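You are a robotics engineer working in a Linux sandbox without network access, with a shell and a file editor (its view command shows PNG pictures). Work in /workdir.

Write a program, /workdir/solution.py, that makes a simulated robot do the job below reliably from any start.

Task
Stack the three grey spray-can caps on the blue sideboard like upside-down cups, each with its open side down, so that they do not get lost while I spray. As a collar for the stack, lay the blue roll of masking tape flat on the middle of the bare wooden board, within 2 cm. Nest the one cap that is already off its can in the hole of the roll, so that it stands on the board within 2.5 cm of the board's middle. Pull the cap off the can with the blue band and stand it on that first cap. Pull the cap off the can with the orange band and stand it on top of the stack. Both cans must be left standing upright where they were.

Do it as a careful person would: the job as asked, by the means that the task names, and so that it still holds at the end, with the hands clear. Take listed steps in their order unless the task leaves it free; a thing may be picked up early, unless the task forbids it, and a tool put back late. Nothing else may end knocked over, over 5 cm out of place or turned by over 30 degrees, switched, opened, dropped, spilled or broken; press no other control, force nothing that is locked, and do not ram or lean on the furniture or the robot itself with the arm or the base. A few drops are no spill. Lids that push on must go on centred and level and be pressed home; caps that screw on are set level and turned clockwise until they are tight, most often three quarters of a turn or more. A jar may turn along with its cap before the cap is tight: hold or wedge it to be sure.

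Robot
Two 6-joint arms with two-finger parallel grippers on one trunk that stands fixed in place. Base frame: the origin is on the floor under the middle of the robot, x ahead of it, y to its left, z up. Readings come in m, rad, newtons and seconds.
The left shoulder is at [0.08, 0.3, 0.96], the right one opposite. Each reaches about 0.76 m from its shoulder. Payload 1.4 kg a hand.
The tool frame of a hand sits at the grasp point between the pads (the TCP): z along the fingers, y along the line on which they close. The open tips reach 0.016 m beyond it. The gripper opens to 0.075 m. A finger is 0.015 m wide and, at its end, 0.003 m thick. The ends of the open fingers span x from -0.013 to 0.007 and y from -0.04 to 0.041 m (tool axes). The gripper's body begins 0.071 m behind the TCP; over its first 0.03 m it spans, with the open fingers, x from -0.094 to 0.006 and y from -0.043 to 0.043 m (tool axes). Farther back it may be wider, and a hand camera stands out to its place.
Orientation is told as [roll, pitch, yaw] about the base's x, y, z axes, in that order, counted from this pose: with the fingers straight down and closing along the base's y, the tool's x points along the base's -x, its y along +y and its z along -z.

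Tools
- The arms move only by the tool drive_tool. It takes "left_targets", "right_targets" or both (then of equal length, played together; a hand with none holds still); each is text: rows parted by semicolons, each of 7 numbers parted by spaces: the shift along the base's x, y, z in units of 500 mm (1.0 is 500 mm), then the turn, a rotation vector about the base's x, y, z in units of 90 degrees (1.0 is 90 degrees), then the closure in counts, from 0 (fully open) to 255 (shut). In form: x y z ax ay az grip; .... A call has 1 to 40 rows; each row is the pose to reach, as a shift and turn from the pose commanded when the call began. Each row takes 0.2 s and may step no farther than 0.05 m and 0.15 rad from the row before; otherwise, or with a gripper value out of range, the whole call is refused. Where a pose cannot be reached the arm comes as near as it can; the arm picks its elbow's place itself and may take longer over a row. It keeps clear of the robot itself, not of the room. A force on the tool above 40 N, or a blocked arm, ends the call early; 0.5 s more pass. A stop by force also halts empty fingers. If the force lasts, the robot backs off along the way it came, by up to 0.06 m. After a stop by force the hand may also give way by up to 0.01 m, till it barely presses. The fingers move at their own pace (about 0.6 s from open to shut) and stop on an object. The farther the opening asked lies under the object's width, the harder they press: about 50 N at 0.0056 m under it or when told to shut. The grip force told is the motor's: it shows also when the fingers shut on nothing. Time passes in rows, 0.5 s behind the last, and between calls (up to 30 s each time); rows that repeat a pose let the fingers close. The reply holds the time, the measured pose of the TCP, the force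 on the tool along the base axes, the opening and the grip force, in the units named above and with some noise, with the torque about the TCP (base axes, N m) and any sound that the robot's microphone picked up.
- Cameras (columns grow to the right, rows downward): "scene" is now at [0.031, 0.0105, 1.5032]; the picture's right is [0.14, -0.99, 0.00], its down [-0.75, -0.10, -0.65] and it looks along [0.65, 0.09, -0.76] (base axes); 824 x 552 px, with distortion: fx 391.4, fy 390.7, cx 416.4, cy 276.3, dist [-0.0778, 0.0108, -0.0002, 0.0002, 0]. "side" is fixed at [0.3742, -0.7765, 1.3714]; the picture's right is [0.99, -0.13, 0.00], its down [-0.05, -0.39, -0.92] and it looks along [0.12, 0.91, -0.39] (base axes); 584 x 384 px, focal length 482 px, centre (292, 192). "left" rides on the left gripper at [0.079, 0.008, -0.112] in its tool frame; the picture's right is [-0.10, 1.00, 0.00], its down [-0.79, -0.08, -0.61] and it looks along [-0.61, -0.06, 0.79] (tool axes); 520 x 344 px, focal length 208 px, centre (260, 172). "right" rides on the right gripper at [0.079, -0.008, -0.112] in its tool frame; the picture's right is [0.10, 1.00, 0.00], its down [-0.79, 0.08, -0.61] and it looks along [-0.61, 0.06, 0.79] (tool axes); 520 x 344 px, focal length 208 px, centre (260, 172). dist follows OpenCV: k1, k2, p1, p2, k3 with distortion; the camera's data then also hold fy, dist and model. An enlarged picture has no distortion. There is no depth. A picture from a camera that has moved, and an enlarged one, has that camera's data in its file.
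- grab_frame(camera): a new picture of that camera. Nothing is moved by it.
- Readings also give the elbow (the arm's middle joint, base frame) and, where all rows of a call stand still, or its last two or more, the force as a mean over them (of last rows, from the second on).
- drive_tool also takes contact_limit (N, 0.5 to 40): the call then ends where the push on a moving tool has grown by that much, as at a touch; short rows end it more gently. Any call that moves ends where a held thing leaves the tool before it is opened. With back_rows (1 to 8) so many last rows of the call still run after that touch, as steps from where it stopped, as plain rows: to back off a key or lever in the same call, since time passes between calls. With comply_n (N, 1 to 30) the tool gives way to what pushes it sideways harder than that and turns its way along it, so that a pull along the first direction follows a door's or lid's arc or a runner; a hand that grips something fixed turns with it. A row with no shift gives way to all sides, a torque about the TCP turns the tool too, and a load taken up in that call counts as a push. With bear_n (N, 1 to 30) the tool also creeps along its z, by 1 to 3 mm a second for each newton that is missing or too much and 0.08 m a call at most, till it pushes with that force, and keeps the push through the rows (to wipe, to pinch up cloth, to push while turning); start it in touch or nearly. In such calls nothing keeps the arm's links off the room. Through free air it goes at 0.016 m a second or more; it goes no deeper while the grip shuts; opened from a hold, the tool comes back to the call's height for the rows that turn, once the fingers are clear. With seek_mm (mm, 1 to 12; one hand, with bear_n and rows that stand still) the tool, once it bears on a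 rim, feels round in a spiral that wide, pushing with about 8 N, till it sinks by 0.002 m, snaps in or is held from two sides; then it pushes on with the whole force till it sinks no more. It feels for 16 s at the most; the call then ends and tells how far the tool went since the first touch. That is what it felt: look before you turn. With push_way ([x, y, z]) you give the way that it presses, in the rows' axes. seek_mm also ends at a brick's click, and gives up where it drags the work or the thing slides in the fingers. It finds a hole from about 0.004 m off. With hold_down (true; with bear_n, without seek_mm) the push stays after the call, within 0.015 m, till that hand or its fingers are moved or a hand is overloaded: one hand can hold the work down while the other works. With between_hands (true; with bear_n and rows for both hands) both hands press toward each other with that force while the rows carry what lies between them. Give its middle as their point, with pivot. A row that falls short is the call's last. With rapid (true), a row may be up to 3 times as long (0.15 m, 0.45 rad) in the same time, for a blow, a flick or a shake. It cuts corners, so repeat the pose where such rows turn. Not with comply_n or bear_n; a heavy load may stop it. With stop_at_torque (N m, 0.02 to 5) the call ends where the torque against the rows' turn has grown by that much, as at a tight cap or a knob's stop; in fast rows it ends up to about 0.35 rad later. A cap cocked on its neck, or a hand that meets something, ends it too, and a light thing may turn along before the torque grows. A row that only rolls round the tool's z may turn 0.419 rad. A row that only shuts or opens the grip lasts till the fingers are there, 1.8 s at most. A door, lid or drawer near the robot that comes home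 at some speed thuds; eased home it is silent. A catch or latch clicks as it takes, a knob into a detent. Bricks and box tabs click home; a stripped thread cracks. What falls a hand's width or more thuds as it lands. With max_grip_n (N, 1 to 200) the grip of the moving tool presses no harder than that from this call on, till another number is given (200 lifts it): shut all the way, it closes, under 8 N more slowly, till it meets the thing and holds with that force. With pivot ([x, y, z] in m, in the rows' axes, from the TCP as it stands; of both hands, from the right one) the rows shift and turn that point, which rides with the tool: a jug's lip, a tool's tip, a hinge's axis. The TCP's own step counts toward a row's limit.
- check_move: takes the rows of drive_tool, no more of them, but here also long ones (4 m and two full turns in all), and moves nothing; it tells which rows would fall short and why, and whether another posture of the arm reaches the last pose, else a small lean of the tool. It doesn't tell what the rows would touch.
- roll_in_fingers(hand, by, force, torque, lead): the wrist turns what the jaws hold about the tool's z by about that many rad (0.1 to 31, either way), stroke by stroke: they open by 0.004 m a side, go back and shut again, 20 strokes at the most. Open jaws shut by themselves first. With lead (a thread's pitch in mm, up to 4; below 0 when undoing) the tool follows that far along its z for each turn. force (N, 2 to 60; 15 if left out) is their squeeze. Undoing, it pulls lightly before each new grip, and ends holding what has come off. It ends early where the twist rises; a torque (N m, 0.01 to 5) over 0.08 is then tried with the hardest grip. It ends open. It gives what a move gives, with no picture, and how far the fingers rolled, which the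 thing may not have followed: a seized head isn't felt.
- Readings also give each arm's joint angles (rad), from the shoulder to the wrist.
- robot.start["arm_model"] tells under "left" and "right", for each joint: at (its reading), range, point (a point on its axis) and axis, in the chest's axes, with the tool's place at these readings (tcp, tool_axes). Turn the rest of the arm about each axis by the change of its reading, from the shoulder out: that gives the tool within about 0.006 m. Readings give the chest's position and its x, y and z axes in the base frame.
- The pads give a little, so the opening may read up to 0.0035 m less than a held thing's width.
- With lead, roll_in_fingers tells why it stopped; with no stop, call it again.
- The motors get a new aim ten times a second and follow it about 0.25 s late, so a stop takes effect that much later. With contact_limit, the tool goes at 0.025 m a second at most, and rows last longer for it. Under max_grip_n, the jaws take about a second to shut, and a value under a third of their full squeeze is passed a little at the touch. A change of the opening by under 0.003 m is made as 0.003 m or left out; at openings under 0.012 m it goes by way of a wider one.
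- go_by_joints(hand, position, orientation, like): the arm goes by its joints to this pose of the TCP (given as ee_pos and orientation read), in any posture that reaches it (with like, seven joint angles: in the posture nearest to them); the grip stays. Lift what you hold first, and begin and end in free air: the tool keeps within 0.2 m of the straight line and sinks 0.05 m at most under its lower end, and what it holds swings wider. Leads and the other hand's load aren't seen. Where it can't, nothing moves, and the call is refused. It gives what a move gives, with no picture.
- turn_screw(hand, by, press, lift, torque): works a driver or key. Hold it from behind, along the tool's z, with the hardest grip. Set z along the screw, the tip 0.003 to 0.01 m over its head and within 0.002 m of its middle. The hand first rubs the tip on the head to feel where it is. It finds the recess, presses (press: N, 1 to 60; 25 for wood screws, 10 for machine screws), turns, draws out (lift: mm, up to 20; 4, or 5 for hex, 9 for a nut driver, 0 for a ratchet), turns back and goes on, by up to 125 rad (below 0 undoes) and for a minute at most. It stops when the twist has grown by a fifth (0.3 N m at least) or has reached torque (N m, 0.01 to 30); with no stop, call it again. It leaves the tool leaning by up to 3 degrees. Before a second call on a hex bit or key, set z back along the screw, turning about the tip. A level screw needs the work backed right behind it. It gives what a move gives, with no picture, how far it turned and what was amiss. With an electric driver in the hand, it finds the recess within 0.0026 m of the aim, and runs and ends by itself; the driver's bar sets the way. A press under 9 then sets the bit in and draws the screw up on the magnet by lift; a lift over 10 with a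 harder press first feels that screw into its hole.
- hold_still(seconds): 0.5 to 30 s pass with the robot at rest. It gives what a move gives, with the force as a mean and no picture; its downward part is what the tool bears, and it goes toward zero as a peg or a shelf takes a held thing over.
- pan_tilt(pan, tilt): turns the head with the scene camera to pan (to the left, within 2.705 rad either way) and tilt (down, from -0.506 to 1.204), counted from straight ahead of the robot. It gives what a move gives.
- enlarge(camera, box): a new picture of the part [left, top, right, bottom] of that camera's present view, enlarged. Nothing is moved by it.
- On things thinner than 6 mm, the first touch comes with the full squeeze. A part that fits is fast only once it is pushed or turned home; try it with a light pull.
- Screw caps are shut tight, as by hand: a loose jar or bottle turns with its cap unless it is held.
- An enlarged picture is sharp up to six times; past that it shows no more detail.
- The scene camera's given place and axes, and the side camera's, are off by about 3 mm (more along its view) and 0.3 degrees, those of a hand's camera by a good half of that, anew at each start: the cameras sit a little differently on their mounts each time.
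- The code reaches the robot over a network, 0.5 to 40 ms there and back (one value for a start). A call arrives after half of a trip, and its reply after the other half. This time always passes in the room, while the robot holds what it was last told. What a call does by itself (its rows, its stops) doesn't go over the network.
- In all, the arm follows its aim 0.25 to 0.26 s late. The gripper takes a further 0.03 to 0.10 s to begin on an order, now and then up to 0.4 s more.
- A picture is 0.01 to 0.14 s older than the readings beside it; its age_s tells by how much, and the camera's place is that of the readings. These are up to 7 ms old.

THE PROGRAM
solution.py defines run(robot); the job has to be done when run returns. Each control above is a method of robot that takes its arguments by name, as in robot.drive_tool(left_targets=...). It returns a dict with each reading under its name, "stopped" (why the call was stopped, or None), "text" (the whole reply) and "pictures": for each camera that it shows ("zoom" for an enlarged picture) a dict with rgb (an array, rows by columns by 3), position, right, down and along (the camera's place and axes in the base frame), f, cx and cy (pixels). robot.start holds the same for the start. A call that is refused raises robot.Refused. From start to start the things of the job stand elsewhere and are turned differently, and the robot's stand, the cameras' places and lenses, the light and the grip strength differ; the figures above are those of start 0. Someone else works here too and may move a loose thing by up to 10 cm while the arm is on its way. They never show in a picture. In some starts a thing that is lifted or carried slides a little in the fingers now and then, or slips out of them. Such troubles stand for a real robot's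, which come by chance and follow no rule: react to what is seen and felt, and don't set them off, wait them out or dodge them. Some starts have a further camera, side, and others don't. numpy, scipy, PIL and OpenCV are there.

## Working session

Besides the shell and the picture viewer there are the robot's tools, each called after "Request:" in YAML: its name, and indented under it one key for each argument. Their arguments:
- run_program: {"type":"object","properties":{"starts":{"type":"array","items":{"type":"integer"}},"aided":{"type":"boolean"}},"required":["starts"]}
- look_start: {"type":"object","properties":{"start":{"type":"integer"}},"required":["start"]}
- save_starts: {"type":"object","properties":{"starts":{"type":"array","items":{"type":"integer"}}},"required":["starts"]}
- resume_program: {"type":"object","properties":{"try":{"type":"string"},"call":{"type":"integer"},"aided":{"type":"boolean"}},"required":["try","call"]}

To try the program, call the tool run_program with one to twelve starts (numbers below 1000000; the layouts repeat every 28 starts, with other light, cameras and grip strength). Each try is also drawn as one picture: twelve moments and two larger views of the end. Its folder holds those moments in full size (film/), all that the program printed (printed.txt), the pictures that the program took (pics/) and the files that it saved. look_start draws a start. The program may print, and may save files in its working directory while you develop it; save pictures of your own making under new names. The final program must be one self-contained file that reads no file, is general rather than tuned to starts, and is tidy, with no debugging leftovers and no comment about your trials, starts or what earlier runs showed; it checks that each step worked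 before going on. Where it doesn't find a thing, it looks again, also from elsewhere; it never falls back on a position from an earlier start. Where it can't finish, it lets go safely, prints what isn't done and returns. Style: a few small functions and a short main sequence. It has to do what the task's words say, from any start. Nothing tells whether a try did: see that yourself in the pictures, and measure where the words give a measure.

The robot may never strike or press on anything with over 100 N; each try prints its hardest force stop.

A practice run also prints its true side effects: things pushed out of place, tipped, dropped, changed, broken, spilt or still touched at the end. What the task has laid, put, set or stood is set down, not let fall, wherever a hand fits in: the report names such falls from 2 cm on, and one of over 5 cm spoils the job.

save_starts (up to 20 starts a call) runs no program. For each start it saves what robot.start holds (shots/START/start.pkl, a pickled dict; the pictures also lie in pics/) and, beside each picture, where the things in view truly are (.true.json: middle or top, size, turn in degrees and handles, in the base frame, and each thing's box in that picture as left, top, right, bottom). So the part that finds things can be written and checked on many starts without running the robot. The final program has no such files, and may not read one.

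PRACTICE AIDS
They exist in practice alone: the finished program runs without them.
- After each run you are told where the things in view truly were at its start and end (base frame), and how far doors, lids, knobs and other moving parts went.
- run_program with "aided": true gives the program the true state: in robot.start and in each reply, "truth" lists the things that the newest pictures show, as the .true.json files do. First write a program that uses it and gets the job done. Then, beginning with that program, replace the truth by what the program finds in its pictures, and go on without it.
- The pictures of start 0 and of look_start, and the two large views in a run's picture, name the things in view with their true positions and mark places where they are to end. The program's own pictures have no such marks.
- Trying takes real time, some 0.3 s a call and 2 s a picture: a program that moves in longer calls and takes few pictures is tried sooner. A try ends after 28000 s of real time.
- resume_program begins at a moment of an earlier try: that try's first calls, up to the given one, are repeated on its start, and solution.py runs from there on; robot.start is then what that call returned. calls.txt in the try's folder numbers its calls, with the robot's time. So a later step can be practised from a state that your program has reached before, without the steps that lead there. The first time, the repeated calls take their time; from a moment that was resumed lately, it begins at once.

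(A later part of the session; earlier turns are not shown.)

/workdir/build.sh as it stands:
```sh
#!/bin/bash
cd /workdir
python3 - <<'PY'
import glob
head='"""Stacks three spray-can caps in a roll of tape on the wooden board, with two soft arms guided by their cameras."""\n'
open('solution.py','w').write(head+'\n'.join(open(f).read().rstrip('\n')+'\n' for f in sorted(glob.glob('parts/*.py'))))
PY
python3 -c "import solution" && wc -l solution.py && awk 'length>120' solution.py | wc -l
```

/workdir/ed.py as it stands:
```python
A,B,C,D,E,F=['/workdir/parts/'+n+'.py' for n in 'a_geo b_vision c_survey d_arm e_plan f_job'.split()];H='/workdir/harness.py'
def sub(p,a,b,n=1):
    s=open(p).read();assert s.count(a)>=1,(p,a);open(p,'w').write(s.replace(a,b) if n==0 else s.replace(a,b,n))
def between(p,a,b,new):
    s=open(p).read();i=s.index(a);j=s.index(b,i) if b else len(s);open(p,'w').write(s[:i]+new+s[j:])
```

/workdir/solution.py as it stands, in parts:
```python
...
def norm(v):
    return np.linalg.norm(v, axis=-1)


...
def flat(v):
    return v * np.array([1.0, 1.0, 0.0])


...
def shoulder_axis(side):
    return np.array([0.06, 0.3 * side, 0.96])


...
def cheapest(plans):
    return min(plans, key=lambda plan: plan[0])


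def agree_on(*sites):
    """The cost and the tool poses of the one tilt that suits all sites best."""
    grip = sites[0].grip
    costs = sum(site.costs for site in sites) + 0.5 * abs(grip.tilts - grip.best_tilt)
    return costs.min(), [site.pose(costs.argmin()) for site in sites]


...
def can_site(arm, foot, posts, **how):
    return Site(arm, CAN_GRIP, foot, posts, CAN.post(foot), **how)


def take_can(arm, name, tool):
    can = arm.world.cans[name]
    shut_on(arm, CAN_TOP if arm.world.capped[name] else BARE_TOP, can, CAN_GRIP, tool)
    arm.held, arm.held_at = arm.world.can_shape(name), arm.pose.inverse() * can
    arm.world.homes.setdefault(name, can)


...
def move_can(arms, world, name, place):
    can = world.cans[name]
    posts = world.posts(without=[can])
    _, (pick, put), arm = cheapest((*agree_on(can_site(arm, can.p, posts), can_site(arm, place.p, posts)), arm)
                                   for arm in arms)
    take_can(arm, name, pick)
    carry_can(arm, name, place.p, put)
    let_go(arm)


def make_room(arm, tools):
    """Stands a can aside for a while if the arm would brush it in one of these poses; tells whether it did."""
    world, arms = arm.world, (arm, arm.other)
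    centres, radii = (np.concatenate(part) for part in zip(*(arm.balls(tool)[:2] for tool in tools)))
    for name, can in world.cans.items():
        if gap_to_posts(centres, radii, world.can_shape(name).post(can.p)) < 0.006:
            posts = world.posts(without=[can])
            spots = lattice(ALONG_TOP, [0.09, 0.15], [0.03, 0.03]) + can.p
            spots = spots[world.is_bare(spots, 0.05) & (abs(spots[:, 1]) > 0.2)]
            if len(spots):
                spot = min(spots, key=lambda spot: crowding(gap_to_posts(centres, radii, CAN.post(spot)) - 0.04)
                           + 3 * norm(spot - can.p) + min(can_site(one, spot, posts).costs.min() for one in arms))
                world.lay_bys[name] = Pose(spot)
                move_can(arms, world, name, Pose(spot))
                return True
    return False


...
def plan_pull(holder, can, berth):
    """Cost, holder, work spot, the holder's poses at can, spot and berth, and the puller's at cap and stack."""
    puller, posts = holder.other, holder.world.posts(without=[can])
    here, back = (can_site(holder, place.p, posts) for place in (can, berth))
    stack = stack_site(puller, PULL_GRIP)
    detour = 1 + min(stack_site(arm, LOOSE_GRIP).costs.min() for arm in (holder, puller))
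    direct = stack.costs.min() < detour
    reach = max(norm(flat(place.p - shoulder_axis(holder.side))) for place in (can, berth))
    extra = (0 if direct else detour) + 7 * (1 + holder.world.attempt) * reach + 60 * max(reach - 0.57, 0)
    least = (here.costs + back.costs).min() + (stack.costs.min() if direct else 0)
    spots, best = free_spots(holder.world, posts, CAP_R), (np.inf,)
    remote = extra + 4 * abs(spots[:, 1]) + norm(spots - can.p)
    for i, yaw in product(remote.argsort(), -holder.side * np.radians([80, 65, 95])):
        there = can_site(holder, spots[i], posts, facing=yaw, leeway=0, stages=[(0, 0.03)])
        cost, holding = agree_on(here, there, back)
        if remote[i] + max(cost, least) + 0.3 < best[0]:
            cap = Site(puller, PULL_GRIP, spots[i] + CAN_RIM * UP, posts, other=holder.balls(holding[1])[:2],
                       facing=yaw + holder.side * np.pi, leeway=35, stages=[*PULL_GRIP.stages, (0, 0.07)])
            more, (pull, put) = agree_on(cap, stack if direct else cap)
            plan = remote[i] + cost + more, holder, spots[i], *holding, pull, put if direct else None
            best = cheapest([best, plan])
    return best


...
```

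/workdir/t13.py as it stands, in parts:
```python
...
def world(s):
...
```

```bash
cd /workdir && cat > /tmp/e4.py <<'PY'
import sys; sys.path.insert(0,'/workdir')
from ed import *
sub(F,'''def take_can(''','''def burden(arm, *places):
    """The cost of bearing a can as far out as these places; it counts for more after a setback."""
    reach = max(norm(flat(place - shoulder_axis(arm.side))) for place in places)
    return 7 * (1 + arm.world.attempt) * reach + 60 * max(reach - 0.57, 0)


def take_can(''')
sub(F,'''    _, (pick, put), arm = cheapest((*agree_on(can_site(arm, can.p, posts), can_site(arm, place.p, posts)), arm)
                                   for arm in arms)
    take_can(''','''    plans = {arm: agree_on(can_site(arm, can.p, posts), can_site(arm, place.p, posts)) for arm in arms}
    arm = min(arms, key=lambda arm: plans[arm][0] + burden(arm, can.p, place.p))
    pick, put = plans[arm][1]
    take_can(''')
sub(F,'''                           + 3 * norm(spot - can.p) + min(can_site(one, spot, posts).costs.min() for one in arms))''',
'''                           + 3 * norm(spot - can.p) + can_site(arms[int(spot[1] * arm.side < 0)], spot, posts).costs.min())''')
sub(F,'''            if len(spots):
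                spot = min(''','''            if len(spots):
                nearer = min(arms, key=lambda one: burden(one, can.p))
                spot = min(''')
sub(F,"can_site(arms[int(spot[1] * arm.side < 0)], spot, posts)","can_site(nearer, spot, posts)")
sub(F,'''    reach = max(norm(flat(place.p - shoulder_axis(holder.side))) for place in (can, berth))
    extra = (0 if direct else detour) + 7 * (1 + holder.world.attempt) * reach + 60 * max(reach - 0.57, 0)
''','''    extra = (0 if direct else detour) + burden(holder, can.p, berth.p)
''')
PY
python3 /tmp/e4.py && ./build.sh && sed -n '/^def move_can/,/^# ----/p' solution.py; python3 -c "print([(s,s%28) for s in (397,402,416,393,395,398,399,401,404,407,410,412)])"
```

```text
1423 solution.py
0
def move_can(arms, world, name, place):
    can = world.cans[name]
    posts = world.posts(without=[can])
    plans = {arm: agree_on(can_site(arm, can.p, posts), can_site(arm, place.p, posts)) for arm in arms}
    arm = min(arms, key=lambda arm: plans[arm][0] + burden(arm, can.p, place.p))
    pick, put = plans[arm][1]
    take_can(arm, name, pick)
    carry_can(arm, name, place.p, put)
    let_go(arm)


def make_room(arm, tools):
    """Stands a can aside for a while if the arm would brush it in one of these poses; tells whether it did."""
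    world, arms = arm.world, (arm, arm.other)
    centres, radii = (np.concatenate(part) for part in zip(*(arm.balls(tool)[:2] for tool in tools)))
    for name, can in world.cans.items():
        if gap_to_posts(centres, radii, world.can_shape(name).post(can.p)) < 0.006:
            posts = world.posts(without=[can])
            spots = lattice(ALONG_TOP, [0.09, 0.15], [0.03, 0.03]) + can.p
            spots = spots[world.is_bare(spots, 0.05) & (abs(spots[:, 1]) > 0.2)]
            if len(spots):
                nearer = min(arms, key=lambda one: burden(one, can.p))
                spot = min(spots, key=lambda spot: crowding(gap_to_posts(centres, radii, CAN.post(spot)) - 0.04)
                           + 3 * norm(spot - can.p) + can_site(nearer, spot, posts).costs.min())
                world.lay_bys[name] = Pose(spot)
                move_can(arms, world, name, Pose(spot))
                return True
    return False


# ---------------------------------------------------------------- the roll and the stack
[(397, 5), (402, 10), (416, 24), (393, 1), (395, 3), (398, 6), (399, 7), (401, 9), (404, 12), (407, 15), (410, 18), (412, 20)]
```

Request:
run_program:
  starts: [397,402,416,393,395,398,399,401,404,407,410,412]

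```text
start 397: the program ran to its end; ended at 729 s after 594 calls; force stops 0; side effects: none; picture: runs/043_start397/film.png
truly, at the start (base frame, m): masking tape middle [0.445, 0.148, 0.812], turned 115.0 degrees; bare sample board middle [0.731, -0.073, 0.809], turned 101.0 degrees; lid middle [0.503, -0.03, 0.826], turned 90.0 degrees; spray can middle [0.472, 0.29, 0.889], turned 139.0 degrees; lid middle [0.472, 0.29, 0.973], turned 139.0 degrees; spray can middle [0.527, -0.163, 0.889], turned -160.0 degrees; lid middle [0.527, -0.163, 0.973], turned -160.0 degrees; hand vacuum middle [0.57, -0.521, 0.876], turned 100.0 degrees; dial middle [0.513, 0.45, 0.848], turned to 0.0 degrees (shut 0.0, open 355.0); top sideboard drawer middle [0.524, -0.15, 0.63], slid to 0.0 (shut 0.0, open 0.308); kitchen scale middle [0.703, 0.4, 0.809], turned 90.0 degrees
truly, at the end (base frame, m): masking tape middle [0.725, -0.074, 0.83], turned 61.0 degrees; bare sample board middle [0.731, -0.073, 0.809], turned 101.0 degrees; lid middle [0.725, -0.074, 0.844], turned 78.0 degrees; spray can middle [0.47, 0.289, 0.889], turned 135.0 degrees; lid middle [0.725, -0.072, 0.895], turned -45.0 degrees; spray can middle [0.513, -0.157, 0.889], turned -165.0 degrees; lid middle [0.725, -0.069, 0.947], turned -26.0 degrees; hand vacuum power button middle [0.556, -0.442, 0.952], slid to -0.0 (shut 0.0, open 0.002); dial middle [0.513, 0.45, 0.848], turned to 0.0 degrees (shut 0.0, open 355.0); kitchen timer middle [0.513, 0.45, 0.817], turned 90.0 degrees; hand vacuum middle [0.57, -0.521, 0.876], turned 100.0 degrees
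truly, parts that move: dial turns from 0 (shut) to 355 (open) degrees: 0 at the start, 0 to 0 on the way, 0 at the end; top sideboard drawer slides from 0 (shut) to 308 (open) mm: 0 at the start, 0 to 0 on the way, 0 at the end; hand vacuum power button slides from 0 (shut) to 2 (open) mm: -0 at the start, -0 to -0 on the way, -0 at the end; left sideboard door turns from 0 (shut) to 108 (open) degrees: 0 at the start, 0 to 0 on the way, 0 at the end; kitchen scale tare button slides from 0 (shut) to 2 (open) mm: -0 at the start, -0 to -0 on the way, -0 at the end
The caps are stacked in the roll and both cans are in their places.

start 402: the program ran to its end; ended at 911 s after 712 calls; force stops 0; side effects: none; picture: runs/043_start402/film.png
truly, at the start (base frame, m): masking tape middle [0.475, 0.014, 0.812], turned -90.0 degrees; bare sample board middle [0.699, -0.035, 0.809], turned 73.0 degrees; lid middle [0.46, -0.093, 0.826], turned 90.0 degrees; spray can middle [0.417, 0.182, 0.889], turned 137.0 degrees; lid middle [0.417, 0.182, 0.973], turned 137.0 degrees; spray can middle [0.412, -0.185, 0.889], turned 65.0 degrees; lid middle [0.412, -0.185, 0.973], turned 65.0 degrees; dial middle [0.47, 0.387, 0.848], turned to 0.0 degrees (shut 0.0, open 355.0); kitchen timer middle [0.47, 0.387, 0.817], turned 90.0 degrees; kitchen scale middle [0.66, 0.337, 0.809], turned 90.0 degrees; top sideboard drawer middle [0.524, -0.25, 0.63], slid to 0.0 (shut 0.0, open 0.308); hand vacuum middle [0.57, -0.621, 0.876], turned 100.0 degrees; kitchen scale tare button middle [0.746, 0.392, 0.819], slid to -0.0 (shut 0.0, open 0.002)
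truly, at the end (base frame, m): masking tape middle [0.694, -0.028, 0.83], turned -66.0 degrees; bare sample board middle [0.699, -0.035, 0.809], turned 73.0 degrees; lid middle [0.69, -0.029, 0.844], turned 81.0 degrees; spray can middle [0.417, 0.18, 0.889], turned 137.0 degrees; lid middle [0.69, -0.026, 0.895], turned -22.0 degrees; spray can middle [0.406, -0.182, 0.889], turned 65.0 degrees; lid middle [0.694, -0.024, 0.947], turned -146.0 degrees; dial middle [0.47, 0.387, 0.848], turned to 0.0 degrees (shut 0.0, open 355.0); hand vacuum power button middle [0.556, -0.542, 0.952], slid to -0.0 (shut 0.0, open 0.002); kitchen timer middle [0.47, 0.387, 0.817], turned 90.0 degrees; hand vacuum middle [0.57, -0.621, 0.876], turned 100.0 degrees
truly, parts that move: dial turns from 0 (shut) to 355 (open) degrees: 0 at the start, 0 to 0 on the way, 0 at the end; top sideboard drawer slides from 0 (shut) to 308 (open) mm: 0 at the start, 0 to 0 on the way, 0 at the end; kitchen scale tare button slides from 0 (shut) to 2 (open) mm: -0 at the start, -0 to -0 on the way, -0 at the end; hand vacuum power button slides from 0 (shut) to 2 (open) mm: -0 at the start, -0 to -0 on the way, -0 at the end; left sideboard door turns from 0 (shut) to 108 (open) degrees: 0 at the start, 0 to 0 on the way, 0 at the end
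Setback: stopped in row 3 (right hand): the held thing left the tool; the commanded pose is now the measured one.
Setback: stopped in row 2 (right hand): the held thing left the tool; the commanded pose is now the measured one.
Setback: the right arm did not get there.
The caps are stacked in the roll and both cans are in their places.

start 416: the program ran to its end; ended at 516 s after 406 calls; force stops 0; side effects: none; picture: runs/043_start416/film.png
truly, at the start (base frame, m): masking tape middle [0.491, 0.142, 0.812], turned 115.0 degrees; bare sample board middle [0.698, -0.053, 0.809], turned 68.0 degrees; lid middle [0.46, -0.062, 0.826], turned 90.0 degrees; spray can middle [0.478, 0.286, 0.889], turned -48.0 degrees; lid middle [0.478, 0.286, 0.973], turned -48.0 degrees; spray can middle [0.462, -0.182, 0.889], turned 158.0 degrees; lid middle [0.462, -0.182, 0.973], turned 158.0 degrees; dial middle [0.47, 0.418, 0.848], turned to 0.0 degrees (shut 0.0, open 355.0); kitchen timer middle [0.47, 0.418, 0.817], turned 90.0 degrees; hand vacuum power button middle [0.556, -0.442, 0.952], slid to -0.0 (shut 0.0, open 0.002); hand vacuum middle [0.57, -0.521, 0.876], turned 100.0 degrees; top sideboard drawer middle [0.524, -0.15, 0.63], slid to 0.0 (shut 0.0, open 0.308); kitchen scale middle [0.66, 0.368, 0.809], turned 90.0 degrees
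truly, at the end (base frame, m): masking tape middle [0.693, -0.047, 0.83], turned 94.0 degrees; bare sample board middle [0.698, -0.053, 0.809], turned 68.0 degrees; lid middle [0.693, -0.05, 0.844], turned 71.0 degrees; spray can middle [0.476, 0.287, 0.889], turned -50.0 degrees; lid middle [0.694, -0.053, 0.895], turned -174.0 degrees; spray can middle [0.46, -0.186, 0.889], turned 153.0 degrees; lid middle [0.694, -0.054, 0.947], turned -113.0 degrees; dial middle [0.47, 0.418, 0.848], turned to 0.0 degrees (shut 0.0, open 355.0); hand vacuum power button middle [0.556, -0.442, 0.952], slid to -0.0 (shut 0.0, open 0.002); kitchen timer middle [0.47, 0.418, 0.817], turned 90.0 degrees; hand vacuum middle [0.57, -0.521, 0.876], turned 100.0 degrees; kitchen scale middle [0.66, 0.368, 0.809], turned 90.0 degrees
truly, parts that move: dial turns from 0 (shut) to 355 (open) degrees: 0 at the start, 0 to 0 on the way, 0 at the end; hand vacuum power button slides from 0 (shut) to 2 (open) mm: -0 at the start, -0 to -0 on the way, -0 at the end; top sideboard drawer slides from 0 (shut) to 308 (open) mm: 0 at the start, 0 to 0 on the way, 0 at the end; kitchen scale tare button slides from 0 (shut) to 2 (open) mm: -0 at the start, -0 to -0 on the way, -0 at the end; left sideboard door turns from 0 (shut) to 108 (open) degrees: 0 at the start, 0 to 0 on the way, 0 at the end
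The caps are stacked in the roll and both cans are in their places.

start 393: the program ran to its end; ended at 528 s after 438 calls; force stops 0; side effects: none; picture: runs/043_start393/film.png
truly, at the start (base frame, m): masking tape middle [0.478, 0.012, 0.812], turned 6.0 degrees; bare sample board middle [0.647, -0.116, 0.809], turned 74.0 degrees; lid middle [0.46, -0.139, 0.826], turned 90.0 degrees; spray can middle [0.595, 0.091, 0.889], turned -15.0 degrees; lid middle [0.595, 0.091, 0.973], turned -15.0 degrees; spray can middle [0.432, -0.238, 0.889], turned 40.0 degrees; lid middle [0.432, -0.238, 0.973], turned 40.0 degrees; dial middle [0.47, 0.341, 0.848], turned to 0.0 degrees (shut 0.0, open 355.0); kitchen timer middle [0.47, 0.341, 0.817], turned 90.0 degrees; kitchen scale middle [0.66, 0.291, 0.809], turned 90.0 degrees; hand vacuum power button middle [0.556, -0.442, 0.952], slid to -0.0 (shut 0.0, open 0.002); top sideboard drawer middle [0.524, -0.15, 0.63], slid to 0.0 (shut 0.0, open 0.308); hand vacuum middle [0.57, -0.521, 0.876], turned 100.0 degrees; kitchen scale tare button middle [0.746, 0.346, 0.819], slid to -0.0 (shut 0.0, open 0.002)
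truly, at the end (base frame, m): masking tape middle [0.652, -0.113, 0.83], turned 21.0 degrees; bare sample board middle [0.647, -0.116, 0.809], turned 74.0 degrees; lid middle [0.654, -0.111, 0.844], turned 139.0 degrees; spray can middle [0.597, 0.093, 0.889], turned -14.0 degrees; lid middle [0.656, -0.112, 0.895], turned -160.0 degrees; spray can middle [0.434, -0.239, 0.889], turned 37.0 degrees; lid middle [0.655, -0.113, 0.947], turned 114.0 degrees; hand vacuum power button middle [0.556, -0.442, 0.952], slid to -0.0 (shut 0.0, open 0.002); dial middle [0.47, 0.341, 0.848], turned to 0.0 degrees (shut 0.0, open 355.0); kitchen timer middle [0.47, 0.341, 0.817], turned 90.0 degrees; hand vacuum middle [0.57, -0.521, 0.876], turned 100.0 degrees
truly, parts that move: dial turns from 0 (shut) to 355 (open) degrees: 0 at the start, 0 to 0 on the way, 0 at the end; hand vacuum power button slides from 0 (shut) to 2 (open) mm: -0 at the start, -0 to -0 on the way, -0 at the end; top sideboard drawer slides from 0 (shut) to 308 (open) mm: 0 at the start, 0 to 0 on the way, 0 at the end; kitchen scale tare button slides from 0 (shut) to 2 (open) mm: -0 at the start, -0 to -0 on the way, -0 at the end
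The caps are stacked in the roll and both cans are in their places.

start 395: the program ran to its end; ended at 492 s after 398 calls; force stops 0; side effects: none; picture: runs/043_start395/film.png
truly, at the start (base frame, m): masking tape middle [0.446, 0.001, 0.812], turned -87.0 degrees; bare sample board middle [0.645, 0.033, 0.809], turned 106.0 degrees; lid middle [0.46, -0.126, 0.826], turned 90.0 degrees; spray can middle [0.449, 0.131, 0.889], turned 142.0 degrees; lid middle [0.449, 0.131, 0.973], turned 142.0 degrees; spray can middle [0.511, -0.205, 0.889], turned 91.0 degrees; lid middle [0.511, -0.205, 0.973], turned 91.0 degrees; dial middle [0.47, 0.354, 0.848], turned to 0.0 degrees (shut 0.0, open 355.0); kitchen timer middle [0.47, 0.354, 0.817], turned 90.0 degrees; hand vacuum power button middle [0.556, -0.442, 0.952], slid to -0.0 (shut 0.0, open 0.002); hand vacuum middle [0.57, -0.521, 0.876], turned 100.0 degrees; kitchen scale middle [0.66, 0.304, 0.809], turned 90.0 degrees; top sideboard drawer middle [0.524, -0.15, 0.63], slid to 0.0 (shut 0.0, open 0.308); kitchen scale tare button middle [0.746, 0.359, 0.819], slid to -0.0 (shut 0.0, open 0.002)
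truly, at the end (base frame, m): masking tape middle [0.639, 0.034, 0.83], turned -74.0 degrees; bare sample board middle [0.645, 0.033, 0.809], turned 106.0 degrees; lid middle [0.639, 0.034, 0.844], turned 127.0 degrees; spray can middle [0.45, 0.13, 0.889], turned 143.0 degrees; lid middle [0.636, 0.033, 0.895], turned -4.0 degrees; spray can middle [0.505, -0.202, 0.889], turned 91.0 degrees; lid middle [0.641, 0.034, 0.947], turned -72.0 degrees; hand vacuum power button middle [0.556, -0.442, 0.952], slid to -0.0 (shut 0.0, open 0.002); dial middle [0.47, 0.354, 0.848], turned to 0.0 degrees (shut 0.0, open 355.0); kitchen timer middle [0.47, 0.354, 0.817], turned 90.0 degrees; hand vacuum middle [0.57, -0.521, 0.876], turned 100.0 degrees
truly, parts that move: dial turns from 0 (shut) to 355 (open) degrees: 0 at the start, 0 to 0 on the way, 0 at the end; hand vacuum power button slides from 0 (shut) to 2 (open) mm: -0 at the start, -0 to -0 on the way, -0 at the end; top sideboard drawer slides from 0 (shut) to 308 (open) mm: 0 at the start, 0 to 0 on the way, 0 at the end; kitchen scale tare button slides from 0 (shut) to 2 (open) mm: -0 at the start, -0 to -0 on the way, -0 at the end
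The caps are stacked in the roll and both cans are in their places.

start 398: the program ran to its end; ended at 492 s after 387 calls; force stops 0; side effects: none; picture: runs/043_start398/film.png
truly, at the start (base frame, m): masking tape middle [0.423, 0.005, 0.812], turned 85.0 degrees; bare sample board middle [0.691, 0.03, 0.809], turned -8.0 degrees; lid middle [0.46, -0.102, 0.826], turned 90.0 degrees; spray can middle [0.445, 0.166, 0.889], turned 90.0 degrees; lid middle [0.445, 0.166, 0.973], turned 90.0 degrees; spray can middle [0.495, -0.202, 0.889], turned -88.0 degrees; lid middle [0.495, -0.202, 0.973], turned -88.0 degrees; dial middle [0.47, 0.378, 0.848], turned to 0.0 degrees (shut 0.0, open 355.0); kitchen timer middle [0.47, 0.378, 0.817], turned 90.0 degrees; hand vacuum power button middle [0.556, -0.442, 0.952], slid to -0.0 (shut 0.0, open 0.002); hand vacuum middle [0.57, -0.521, 0.876], turned 100.0 degrees; kitchen scale middle [0.66, 0.328, 0.809], turned 90.0 degrees; top sideboard drawer middle [0.524, -0.15, 0.63], slid to 0.0 (shut 0.0, open 0.308); kitchen scale tare button middle [0.746, 0.383, 0.819], slid to -0.0 (shut 0.0, open 0.002)
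truly, at the end (base frame, m): masking tape middle [0.685, 0.029, 0.83], turned 90.0 degrees; bare sample board middle [0.691, 0.03, 0.809], turned -8.0 degrees; lid middle [0.683, 0.028, 0.844], turned 132.0 degrees; spray can middle [0.445, 0.169, 0.889], turned 89.0 degrees; lid middle [0.683, 0.03, 0.895], turned 7.0 degrees; spray can middle [0.497, -0.202, 0.889], turned -87.0 degrees; lid middle [0.685, 0.029, 0.947], turned 96.0 degrees; hand vacuum power button middle [0.556, -0.442, 0.952], slid to -0.0 (shut 0.0, open 0.002); dial middle [0.47, 0.378, 0.848], turned to 0.0 degrees (shut 0.0, open 355.0); kitchen timer middle [0.47, 0.378, 0.817], turned 90.0 degrees; hand vacuum middle [0.57, -0.521, 0.876], turned 100.0 degrees
truly, parts that move: dial turns from 0 (shut) to 355 (open) degrees: 0 at the start, 0 to 0 on the way, 0 at the end; hand vacuum power button slides from 0 (shut) to 2 (open) mm: -0 at the start, -0 to -0 on the way, -0 at the end; top sideboard drawer slides from 0 (shut) to 308 (open) mm: 0 at the start, 0 to 0 on the way, 0 at the end; kitchen scale tare button slides from 0 (shut) to 2 (open) mm: -0 at the start, -0 to -0 on the way, -0 at the end
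The caps are stacked in the roll and both cans are in their places.

start 399: the program ran to its end; ended at 508 s after 404 calls; force stops 0; side effects: none; picture: runs/043_start399/film.png
truly, at the start (base frame, m): masking tape middle [0.392, 0.026, 0.812], turned -177.0 degrees; bare sample board middle [0.619, 0.082, 0.809], turned 80.0 degrees; lid middle [0.41, -0.078, 0.826], turned 90.0 degrees; spray can middle [0.389, 0.293, 0.889], turned -77.0 degrees; lid middle [0.389, 0.293, 0.973], turned -77.0 degrees; spray can middle [0.517, -0.133, 0.889], turned -66.0 degrees; lid middle [0.517, -0.133, 0.973], turned -66.0 degrees; dial middle [0.42, 0.402, 0.848], turned to 0.0 degrees (shut 0.0, open 355.0); kitchen timer middle [0.42, 0.402, 0.817], turned 90.0 degrees; hand vacuum middle [0.52, -0.471, 0.876], turned 100.0 degrees; kitchen scale middle [0.61, 0.352, 0.809], turned 90.0 degrees; kitchen scale tare button middle [0.696, 0.407, 0.819], slid to -0.0 (shut 0.0, open 0.002); top sideboard drawer middle [0.474, -0.1, 0.63], slid to 0.0 (shut 0.0, open 0.308)
truly, at the end (base frame, m): masking tape middle [0.622, 0.08, 0.83], turned -163.0 degrees; bare sample board middle [0.619, 0.082, 0.809], turned 80.0 degrees; lid middle [0.622, 0.079, 0.844], turned 115.0 degrees; spray can middle [0.386, 0.291, 0.889], turned -80.0 degrees; lid middle [0.619, 0.084, 0.895], turned 107.0 degrees; spray can middle [0.517, -0.134, 0.889], turned -66.0 degrees; lid middle [0.619, 0.085, 0.947], turned 107.0 degrees; hand vacuum power button middle [0.506, -0.392, 0.952], slid to -0.0 (shut 0.0, open 0.002); dial middle [0.42, 0.402, 0.848], turned to 0.0 degrees (shut 0.0, open 355.0); kitchen timer middle [0.42, 0.402, 0.817],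 turned 90.0 degrees; hand vacuum middle [0.52, -0.471, 0.876], turned 100.0 degrees; kitchen scale middle [0.61, 0.352, 0.809], turned 90.0 degrees
truly, parts that move: dial turns from 0 (shut) to 355 (open) degrees: 0 at the start, 0 to 0 on the way, 0 at the end; kitchen scale tare button slides from 0 (shut) to 2 (open) mm: -0 at the start, -0 to -0 on the way, -0 at the end; top sideboard drawer slides from 0 (shut) to 308 (open) mm: 0 at the start, 0 to 0 on the way, 0 at the end; hand vacuum power button slides from 0 (shut) to 2 (open) mm: -0 at the start, -0 to -0 on the way, -0 at the end
Setback: the left hand does not see the thing where it was.
The caps are stacked in the roll and both cans are in their places.

start 401: the program ran to its end; ended at 470 s after 382 calls; force stops 0; side effects: none; picture: runs/043_start401/film.png
truly, at the start (base frame, m): masking tape middle [0.445, 0.066, 0.812], turned 94.0 degrees; bare sample board middle [0.628, -0.057, 0.809], turned -16.0 degrees; lid middle [0.46, -0.085, 0.826], turned 90.0 degrees; spray can middle [0.533, 0.206, 0.889], turned -160.0 degrees; lid middle [0.533, 0.206, 0.973], turned -160.0 degrees; spray can middle [0.449, -0.229, 0.889], turned 121.0 degrees; lid middle [0.449, -0.229, 0.973], turned 121.0 degrees; dial middle [0.47, 0.395, 0.848], turned to 0.0 degrees (shut 0.0, open 355.0); kitchen timer middle [0.47, 0.395, 0.817], turned 90.0 degrees; kitchen scale middle [0.66, 0.345, 0.809], turned 90.0 degrees; hand vacuum power button middle [0.556, -0.442, 0.952], slid to -0.0 (shut 0.0, open 0.002); hand vacuum middle [0.57, -0.521, 0.876], turned 100.0 degrees; top sideboard drawer middle [0.524, -0.15, 0.63], slid to 0.0 (shut 0.0, open 0.308)
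truly, at the end (base frame, m): masking tape middle [0.631, -0.055, 0.83], turned 107.0 degrees; bare sample board middle [0.628, -0.057, 0.809], turned -16.0 degrees; lid middle [0.632, -0.056, 0.844], turned 85.0 degrees; spray can middle [0.531, 0.208, 0.889], turned -160.0 degrees; lid middle [0.633, -0.055, 0.895], turned 82.0 degrees; spray can middle [0.449, -0.224, 0.889], turned 123.0 degrees; lid middle [0.635, -0.054, 0.947], turned -76.0 degrees; dial middle [0.47, 0.395, 0.848], turned to 0.0 degrees (shut 0.0, open 355.0); hand vacuum power button middle [0.556, -0.442, 0.952], slid to -0.0 (shut 0.0, open 0.002); kitchen timer middle [0.47, 0.395, 0.817], turned 90.0 degrees; hand vacuum middle [0.57, -0.521, 0.876], turned 100.0 degrees
truly, parts that move: dial turns from 0 (shut) to 355 (open) degrees: 0 at the start, 0 to 0 on the way, 0 at the end; hand vacuum power button slides from 0 (shut) to 2 (open) mm: -0 at the start, -0 to -0 on the way, -0 at the end; top sideboard drawer slides from 0 (shut) to 308 (open) mm: 0 at the start, 0 to 0 on the way, 0 at the end; kitchen scale tare button slides from 0 (shut) to 2 (open) mm: -0 at the start, -0 to -0 on the way, -0 at the end; left sideboard door turns from 0 (shut) to 108 (open) degrees: 0 at the start, 0 to 0 on the way, 0 at the end
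The caps are stacked in the roll and both cans are in their places.

start 404: the program ran to its end; ended at 570 s after 474 calls; force stops 0; side effects: none; picture: runs/043_start404/film.png
truly, at the start (base frame, m): masking tape middle [0.455, -0.076, 0.812], turned -37.0 degrees; bare sample board middle [0.669, -0.146, 0.809], turned -6.0 degrees; lid middle [0.46, -0.21, 0.826], turned 90.0 degrees; spray can middle [0.623, 0.053, 0.889], turned 110.0 degrees; lid middle [0.623, 0.053, 0.973], turned 110.0 degrees; spray can middle [0.549, -0.312, 0.889], turned 95.0 degrees; lid middle [0.549, -0.312, 0.973], turned 95.0 degrees; dial middle [0.47, 0.27, 0.848], turned to 0.0 degrees (shut 0.0, open 355.0); kitchen timer middle [0.47, 0.27, 0.817], turned 90.0 degrees; hand vacuum power button middle [0.556, -0.492, 0.952], slid to -0.0 (shut 0.0, open 0.002); kitchen scale middle [0.66, 0.22, 0.809], turned 90.0 degrees; hand vacuum middle [0.57, -0.571, 0.876], turned 100.0 degrees; top sideboard drawer middle [0.524, -0.2, 0.63], slid to 0.0 (shut 0.0, open 0.308); kitchen scale tare button middle [0.746, 0.275, 0.819], slid to -0.0 (shut 0.0, open 0.002)
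truly, at the end (base frame, m): masking tape middle [0.672, -0.145, 0.83], turned -47.0 degrees; bare sample board middle [0.669, -0.146, 0.809], turned -6.0 degrees; lid middle [0.672, -0.145, 0.844], turned 91.0 degrees; spray can middle [0.623, 0.051, 0.889], turned 110.0 degrees; lid middle [0.671, -0.143, 0.895], turned -26.0 degrees; spray can middle [0.552, -0.313, 0.889], turned 95.0 degrees; lid middle [0.673, -0.143, 0.947], turned -115.0 degrees; hand vacuum power button middle [0.556, -0.492, 0.952], slid to -0.0 (shut 0.0, open 0.002); dial middle [0.47, 0.27, 0.848], turned to 0.0 degrees (shut 0.0, open 355.0); kitchen timer middle [0.47, 0.27, 0.817], turned 90.0 degrees; hand vacuum middle [0.57, -0.571, 0.876], turned 100.0 degrees
truly, parts that move: dial turns from 0 (shut) to 355 (open) degrees: 0 at the start, 0 to 0 on the way, 0 at the end; hand vacuum power button slides from 0 (shut) to 2 (open) mm: -0 at the start, -0 to -0 on the way, -0 at the end; top sideboard drawer slides from 0 (shut) to 308 (open) mm: 0 at the start, 0 to 0 on the way, 0 at the end; kitchen scale tare button slides from 0 (shut) to 2 (open) mm: -0 at the start, -0 to -0 on the way, -0 at the end
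The caps are stacked in the roll and both cans are in their places.

start 407: the program ran to its end; ended at 623 s after 521 calls; force stops 0; side effects: none; picture: runs/043_start407/film.png
truly, at the start (base frame, m): masking tape middle [0.48, 0.057, 0.812], turned 62.0 degrees; bare sample board middle [0.687, 0.102, 0.809], turned -92.0 degrees; lid middle [0.46, -0.065, 0.826], turned 90.0 degrees; spray can middle [0.481, 0.187, 0.889], turned 16.0 degrees; lid middle [0.481, 0.187, 0.973], turned 16.0 degrees; spray can middle [0.607, -0.122, 0.889], turned 89.0 degrees; lid middle [0.607, -0.122, 0.973], turned 89.0 degrees; dial middle [0.47, 0.415, 0.848], turned to 0.0 degrees (shut 0.0, open 355.0); kitchen timer middle [0.47, 0.415, 0.817], turned 90.0 degrees; hand vacuum middle [0.57, -0.521, 0.876], turned 100.0 degrees; kitchen scale middle [0.66, 0.365, 0.809], turned 90.0 degrees; top sideboard drawer middle [0.524, -0.15, 0.63], slid to 0.0 (shut 0.0, open 0.308); kitchen scale tare button middle [0.746, 0.42, 0.819], slid to -0.0 (shut 0.0, open 0.002)
truly, at the end (base frame, m): masking tape middle [0.68, 0.101, 0.83], turned 86.0 degrees; bare sample board middle [0.687, 0.102, 0.809], turned -92.0 degrees; lid middle [0.679, 0.101, 0.844], turned 143.0 degrees; spray can middle [0.483, 0.181, 0.889], turned 15.0 degrees; lid middle [0.682, 0.102, 0.895], turned -104.0 degrees; spray can middle [0.603, -0.122, 0.889], turned 88.0 degrees; lid middle [0.684, 0.102, 0.947], turned -126.0 degrees; dial middle [0.47, 0.415, 0.848], turned to 0.0 degrees (shut 0.0, open 355.0); hand vacuum power button middle [0.556, -0.442, 0.952], slid to -0.0 (shut 0.0, open 0.002); kitchen timer middle [0.47, 0.415, 0.817], turned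 90.0 degrees; hand vacuum middle [0.57, -0.521, 0.876], turned 100.0 degrees; kitchen scale middle [0.66, 0.365, 0.809], turned 90.0 degrees
truly, parts that move: dial turns from 0 (shut) to 355 (open) degrees: 0 at the start, 0 to 0 on the way, 0 at the end; top sideboard drawer slides from 0 (shut) to 308 (open) mm: 0 at the start, 0 to 0 on the way, 0 at the end; kitchen scale tare button slides from 0 (shut) to 2 (open) mm: -0 at the start, -0 to -0 on the way, -0 at the end; hand vacuum power button slides from 0 (shut) to 2 (open) mm: -0 at the start, -0 to -0 on the way, -0 at the end
The caps are stacked in the roll and both cans are in their places.

start 410: the program ran to its end; ended at 514 s after 424 calls; force stops 0; side effects: none; picture: runs/043_start410/film.png
truly, at the start (base frame, m): masking tape middle [0.47, 0.069, 0.812], turned 90.0 degrees; bare sample board middle [0.654, 0.066, 0.809], turned 15.0 degrees; lid middle [0.46, -0.061, 0.826], turned 90.0 degrees; spray can middle [0.474, 0.186, 0.889], turned 122.0 degrees; lid middle [0.474, 0.186, 0.973], turned 122.0 degrees; spray can middle [0.415, -0.207, 0.889], turned -85.0 degrees; lid middle [0.415, -0.207, 0.973], turned -85.0 degrees; dial middle [0.47, 0.419, 0.848], turned to 0.0 degrees (shut 0.0, open 355.0); kitchen timer middle [0.47, 0.419, 0.817], turned 90.0 degrees; hand vacuum middle [0.57, -0.421, 0.876], turned 100.0 degrees; hand vacuum power button middle [0.556, -0.342, 0.952], slid to -0.0 (shut 0.0, open 0.002); kitchen scale middle [0.66, 0.369, 0.809], turned 90.0 degrees; kitchen scale tare button middle [0.746, 0.424, 0.819], slid to -0.0 (shut 0.0, open 0.002)
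truly, at the end (base frame, m): masking tape middle [0.656, 0.067, 0.83], turned 102.0 degrees; bare sample board middle [0.654, 0.066, 0.809], turned 15.0 degrees; lid middle [0.658, 0.067, 0.844], turned 130.0 degrees; spray can middle [0.473, 0.18, 0.889], turned 119.0 degrees; lid middle [0.659, 0.066, 0.895], turned -46.0 degrees; spray can middle [0.416, -0.21, 0.889], turned -85.0 degrees; lid middle [0.661, 0.067, 0.947], turned 15.0 degrees; dial middle [0.47, 0.419, 0.848], turned to 0.0 degrees (shut 0.0, open 355.0); hand vacuum power button middle [0.556, -0.342, 0.952], slid to -0.0 (shut 0.0, open 0.002); kitchen timer middle [0.47, 0.419, 0.817], turned 90.0 degrees; hand vacuum middle [0.57, -0.421, 0.876], turned 100.0 degrees
truly, parts that move: dial turns from 0 (shut) to 355 (open) degrees: 0 at the start, 0 to 0 on the way, 0 at the end; hand vacuum power button slides from 0 (shut) to 2 (open) mm: -0 at the start, -0 to -0 on the way, -0 at the end; kitchen scale tare button slides from 0 (shut) to 2 (open) mm: -0 at the start, -0 to -0 on the way, -0 at the end; top sideboard drawer slides from 0 (shut) to 308 (open) mm: 0 at the start, 0 to 0 on the way, 0 at the end; middle sideboard drawer slides from 0 (shut) to 308 (open) mm: 0 at the start, 0 to 0 on the way, 0 at the end
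The caps are stacked in the roll and both cans are in their places.

start 412: the program ran to its end; ended at 523 s after 414 calls; force stops 0; side effects: none; picture: runs/043_start412/film.png
truly, at the start (base frame, m): masking tape middle [0.404, 0.008, 0.812], turned -21.0 degrees; bare sample board middle [0.634, -0.009, 0.809], turned 40.0 degrees; lid middle [0.41, -0.123, 0.826], turned 90.0 degrees; spray can middle [0.368, 0.242, 0.889], turned -86.0 degrees; lid middle [0.368, 0.242, 0.973], turned -86.0 degrees; spray can middle [0.527, -0.204, 0.889], turned -12.0 degrees; lid middle [0.527, -0.204, 0.973], turned -12.0 degrees; dial middle [0.42, 0.357, 0.848], turned to 0.0 degrees (shut 0.0, open 355.0); kitchen timer middle [0.42, 0.357, 0.817], turned 90.0 degrees; kitchen scale middle [0.61, 0.307, 0.809], turned 90.0 degrees; hand vacuum power button middle [0.506, -0.442, 0.952], slid to -0.0 (shut 0.0, open 0.002); hand vacuum middle [0.52, -0.521, 0.876], turned 100.0 degrees; top sideboard drawer middle [0.474, -0.15, 0.63], slid to 0.0 (shut 0.0, open 0.308)
truly, at the end (base frame, m): masking tape middle [0.637, -0.006, 0.83], turned -21.0 degrees; bare sample board middle [0.634, -0.009, 0.809], turned 40.0 degrees; lid middle [0.637, -0.006, 0.844], turned 112.0 degrees; spray can middle [0.369, 0.24, 0.889], turned -88.0 degrees; lid middle [0.637, -0.006, 0.895], turned 5.0 degrees; spray can middle [0.528, -0.204, 0.889], turned -11.0 degrees; lid middle [0.638, -0.008, 0.947], turned 159.0 degrees; hand vacuum power button middle [0.506, -0.442, 0.952], slid to -0.0 (shut 0.0, open 0.002); dial middle [0.42, 0.357, 0.848], turned to 0.0 degrees (shut 0.0, open 355.0); kitchen timer middle [0.42, 0.357, 0.817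], turned 90.0 degrees; hand vacuum middle [0.52, -0.521, 0.876], turned 100.0 degrees; kitchen scale middle [0.61, 0.307, 0.809], turned 90.0 degrees
truly, parts that move: dial turns from 0 (shut) to 355 (open) degrees: 0 at the start, 0 to 0 on the way, 0 at the end; hand vacuum power button slides from 0 (shut) to 2 (open) mm: -0 at the start, -0 to -0 on the way, -0 at the end; top sideboard drawer slides from 0 (shut) to 308 (open) mm: 0 at the start, 0 to 0 on the way, 0 at the end; kitchen scale tare button slides from 0 (shut) to 2 (open) mm: -0 at the start, -0 to -0 on the way, -0 at the end
The caps are stacked in the roll and both cans are in their places.
```

```bash
cd /workdir; cmp solution.py runs/043_start412/solution.py && echo same; cp solution.py good_043.py; ls -d runs/043_*; ls runs/043_start412; for s in 402 399; do echo == $s; cat runs/043_start$s/printed.txt | head -80; done
```

```text
same
runs/043_start393
runs/043_start395
runs/043_start397
runs/043_start398
runs/043_start399
runs/043_start401
runs/043_start402
runs/043_start404
runs/043_start407
runs/043_start410
runs/043_start412
runs/043_start416
calls.txt
film
film.png
pics
printed.txt
solution.py
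== 402
Setback: stopped in row 3 (right hand): the held thing left the tool; the commanded pose is now the measured one.
Setback: stopped in row 2 (right hand): the held thing left the tool; the commanded pose is now the measured one.
Setback: the right arm did not get there.
The caps are stacked in the roll and both cans are in their places.
== 399
Setback: the left hand does not see the thing where it was.
The caps are stacked in the roll and both cans are in their places.
```

```bash
cd /workdir; python3 - <<'E'
import glob,cv2,numpy as np
ims=[]
for d in sorted(glob.glob('runs/043_start*')):
    f=sorted(glob.glob(d+'/pics/*_scene.png'))[-1]
    im=cv2.imread(f); im=cv2.resize(im,(620,415))
    cv2.putText(im,d[-3:],(8,26),0,0.9,(0,0,255),2); ims.append(im)
rows=[np.hstack(ims[i:i+3]) for i in range(0,12,3)]
cv2.imwrite('/tmp/end043.png',np.vstack(rows))
E
grep -n -i -E "trial|run 0|start [0-9]|open\(|pickle|imwrite|truth|debug" solution.py | head -20
```

```text
(no output)
```

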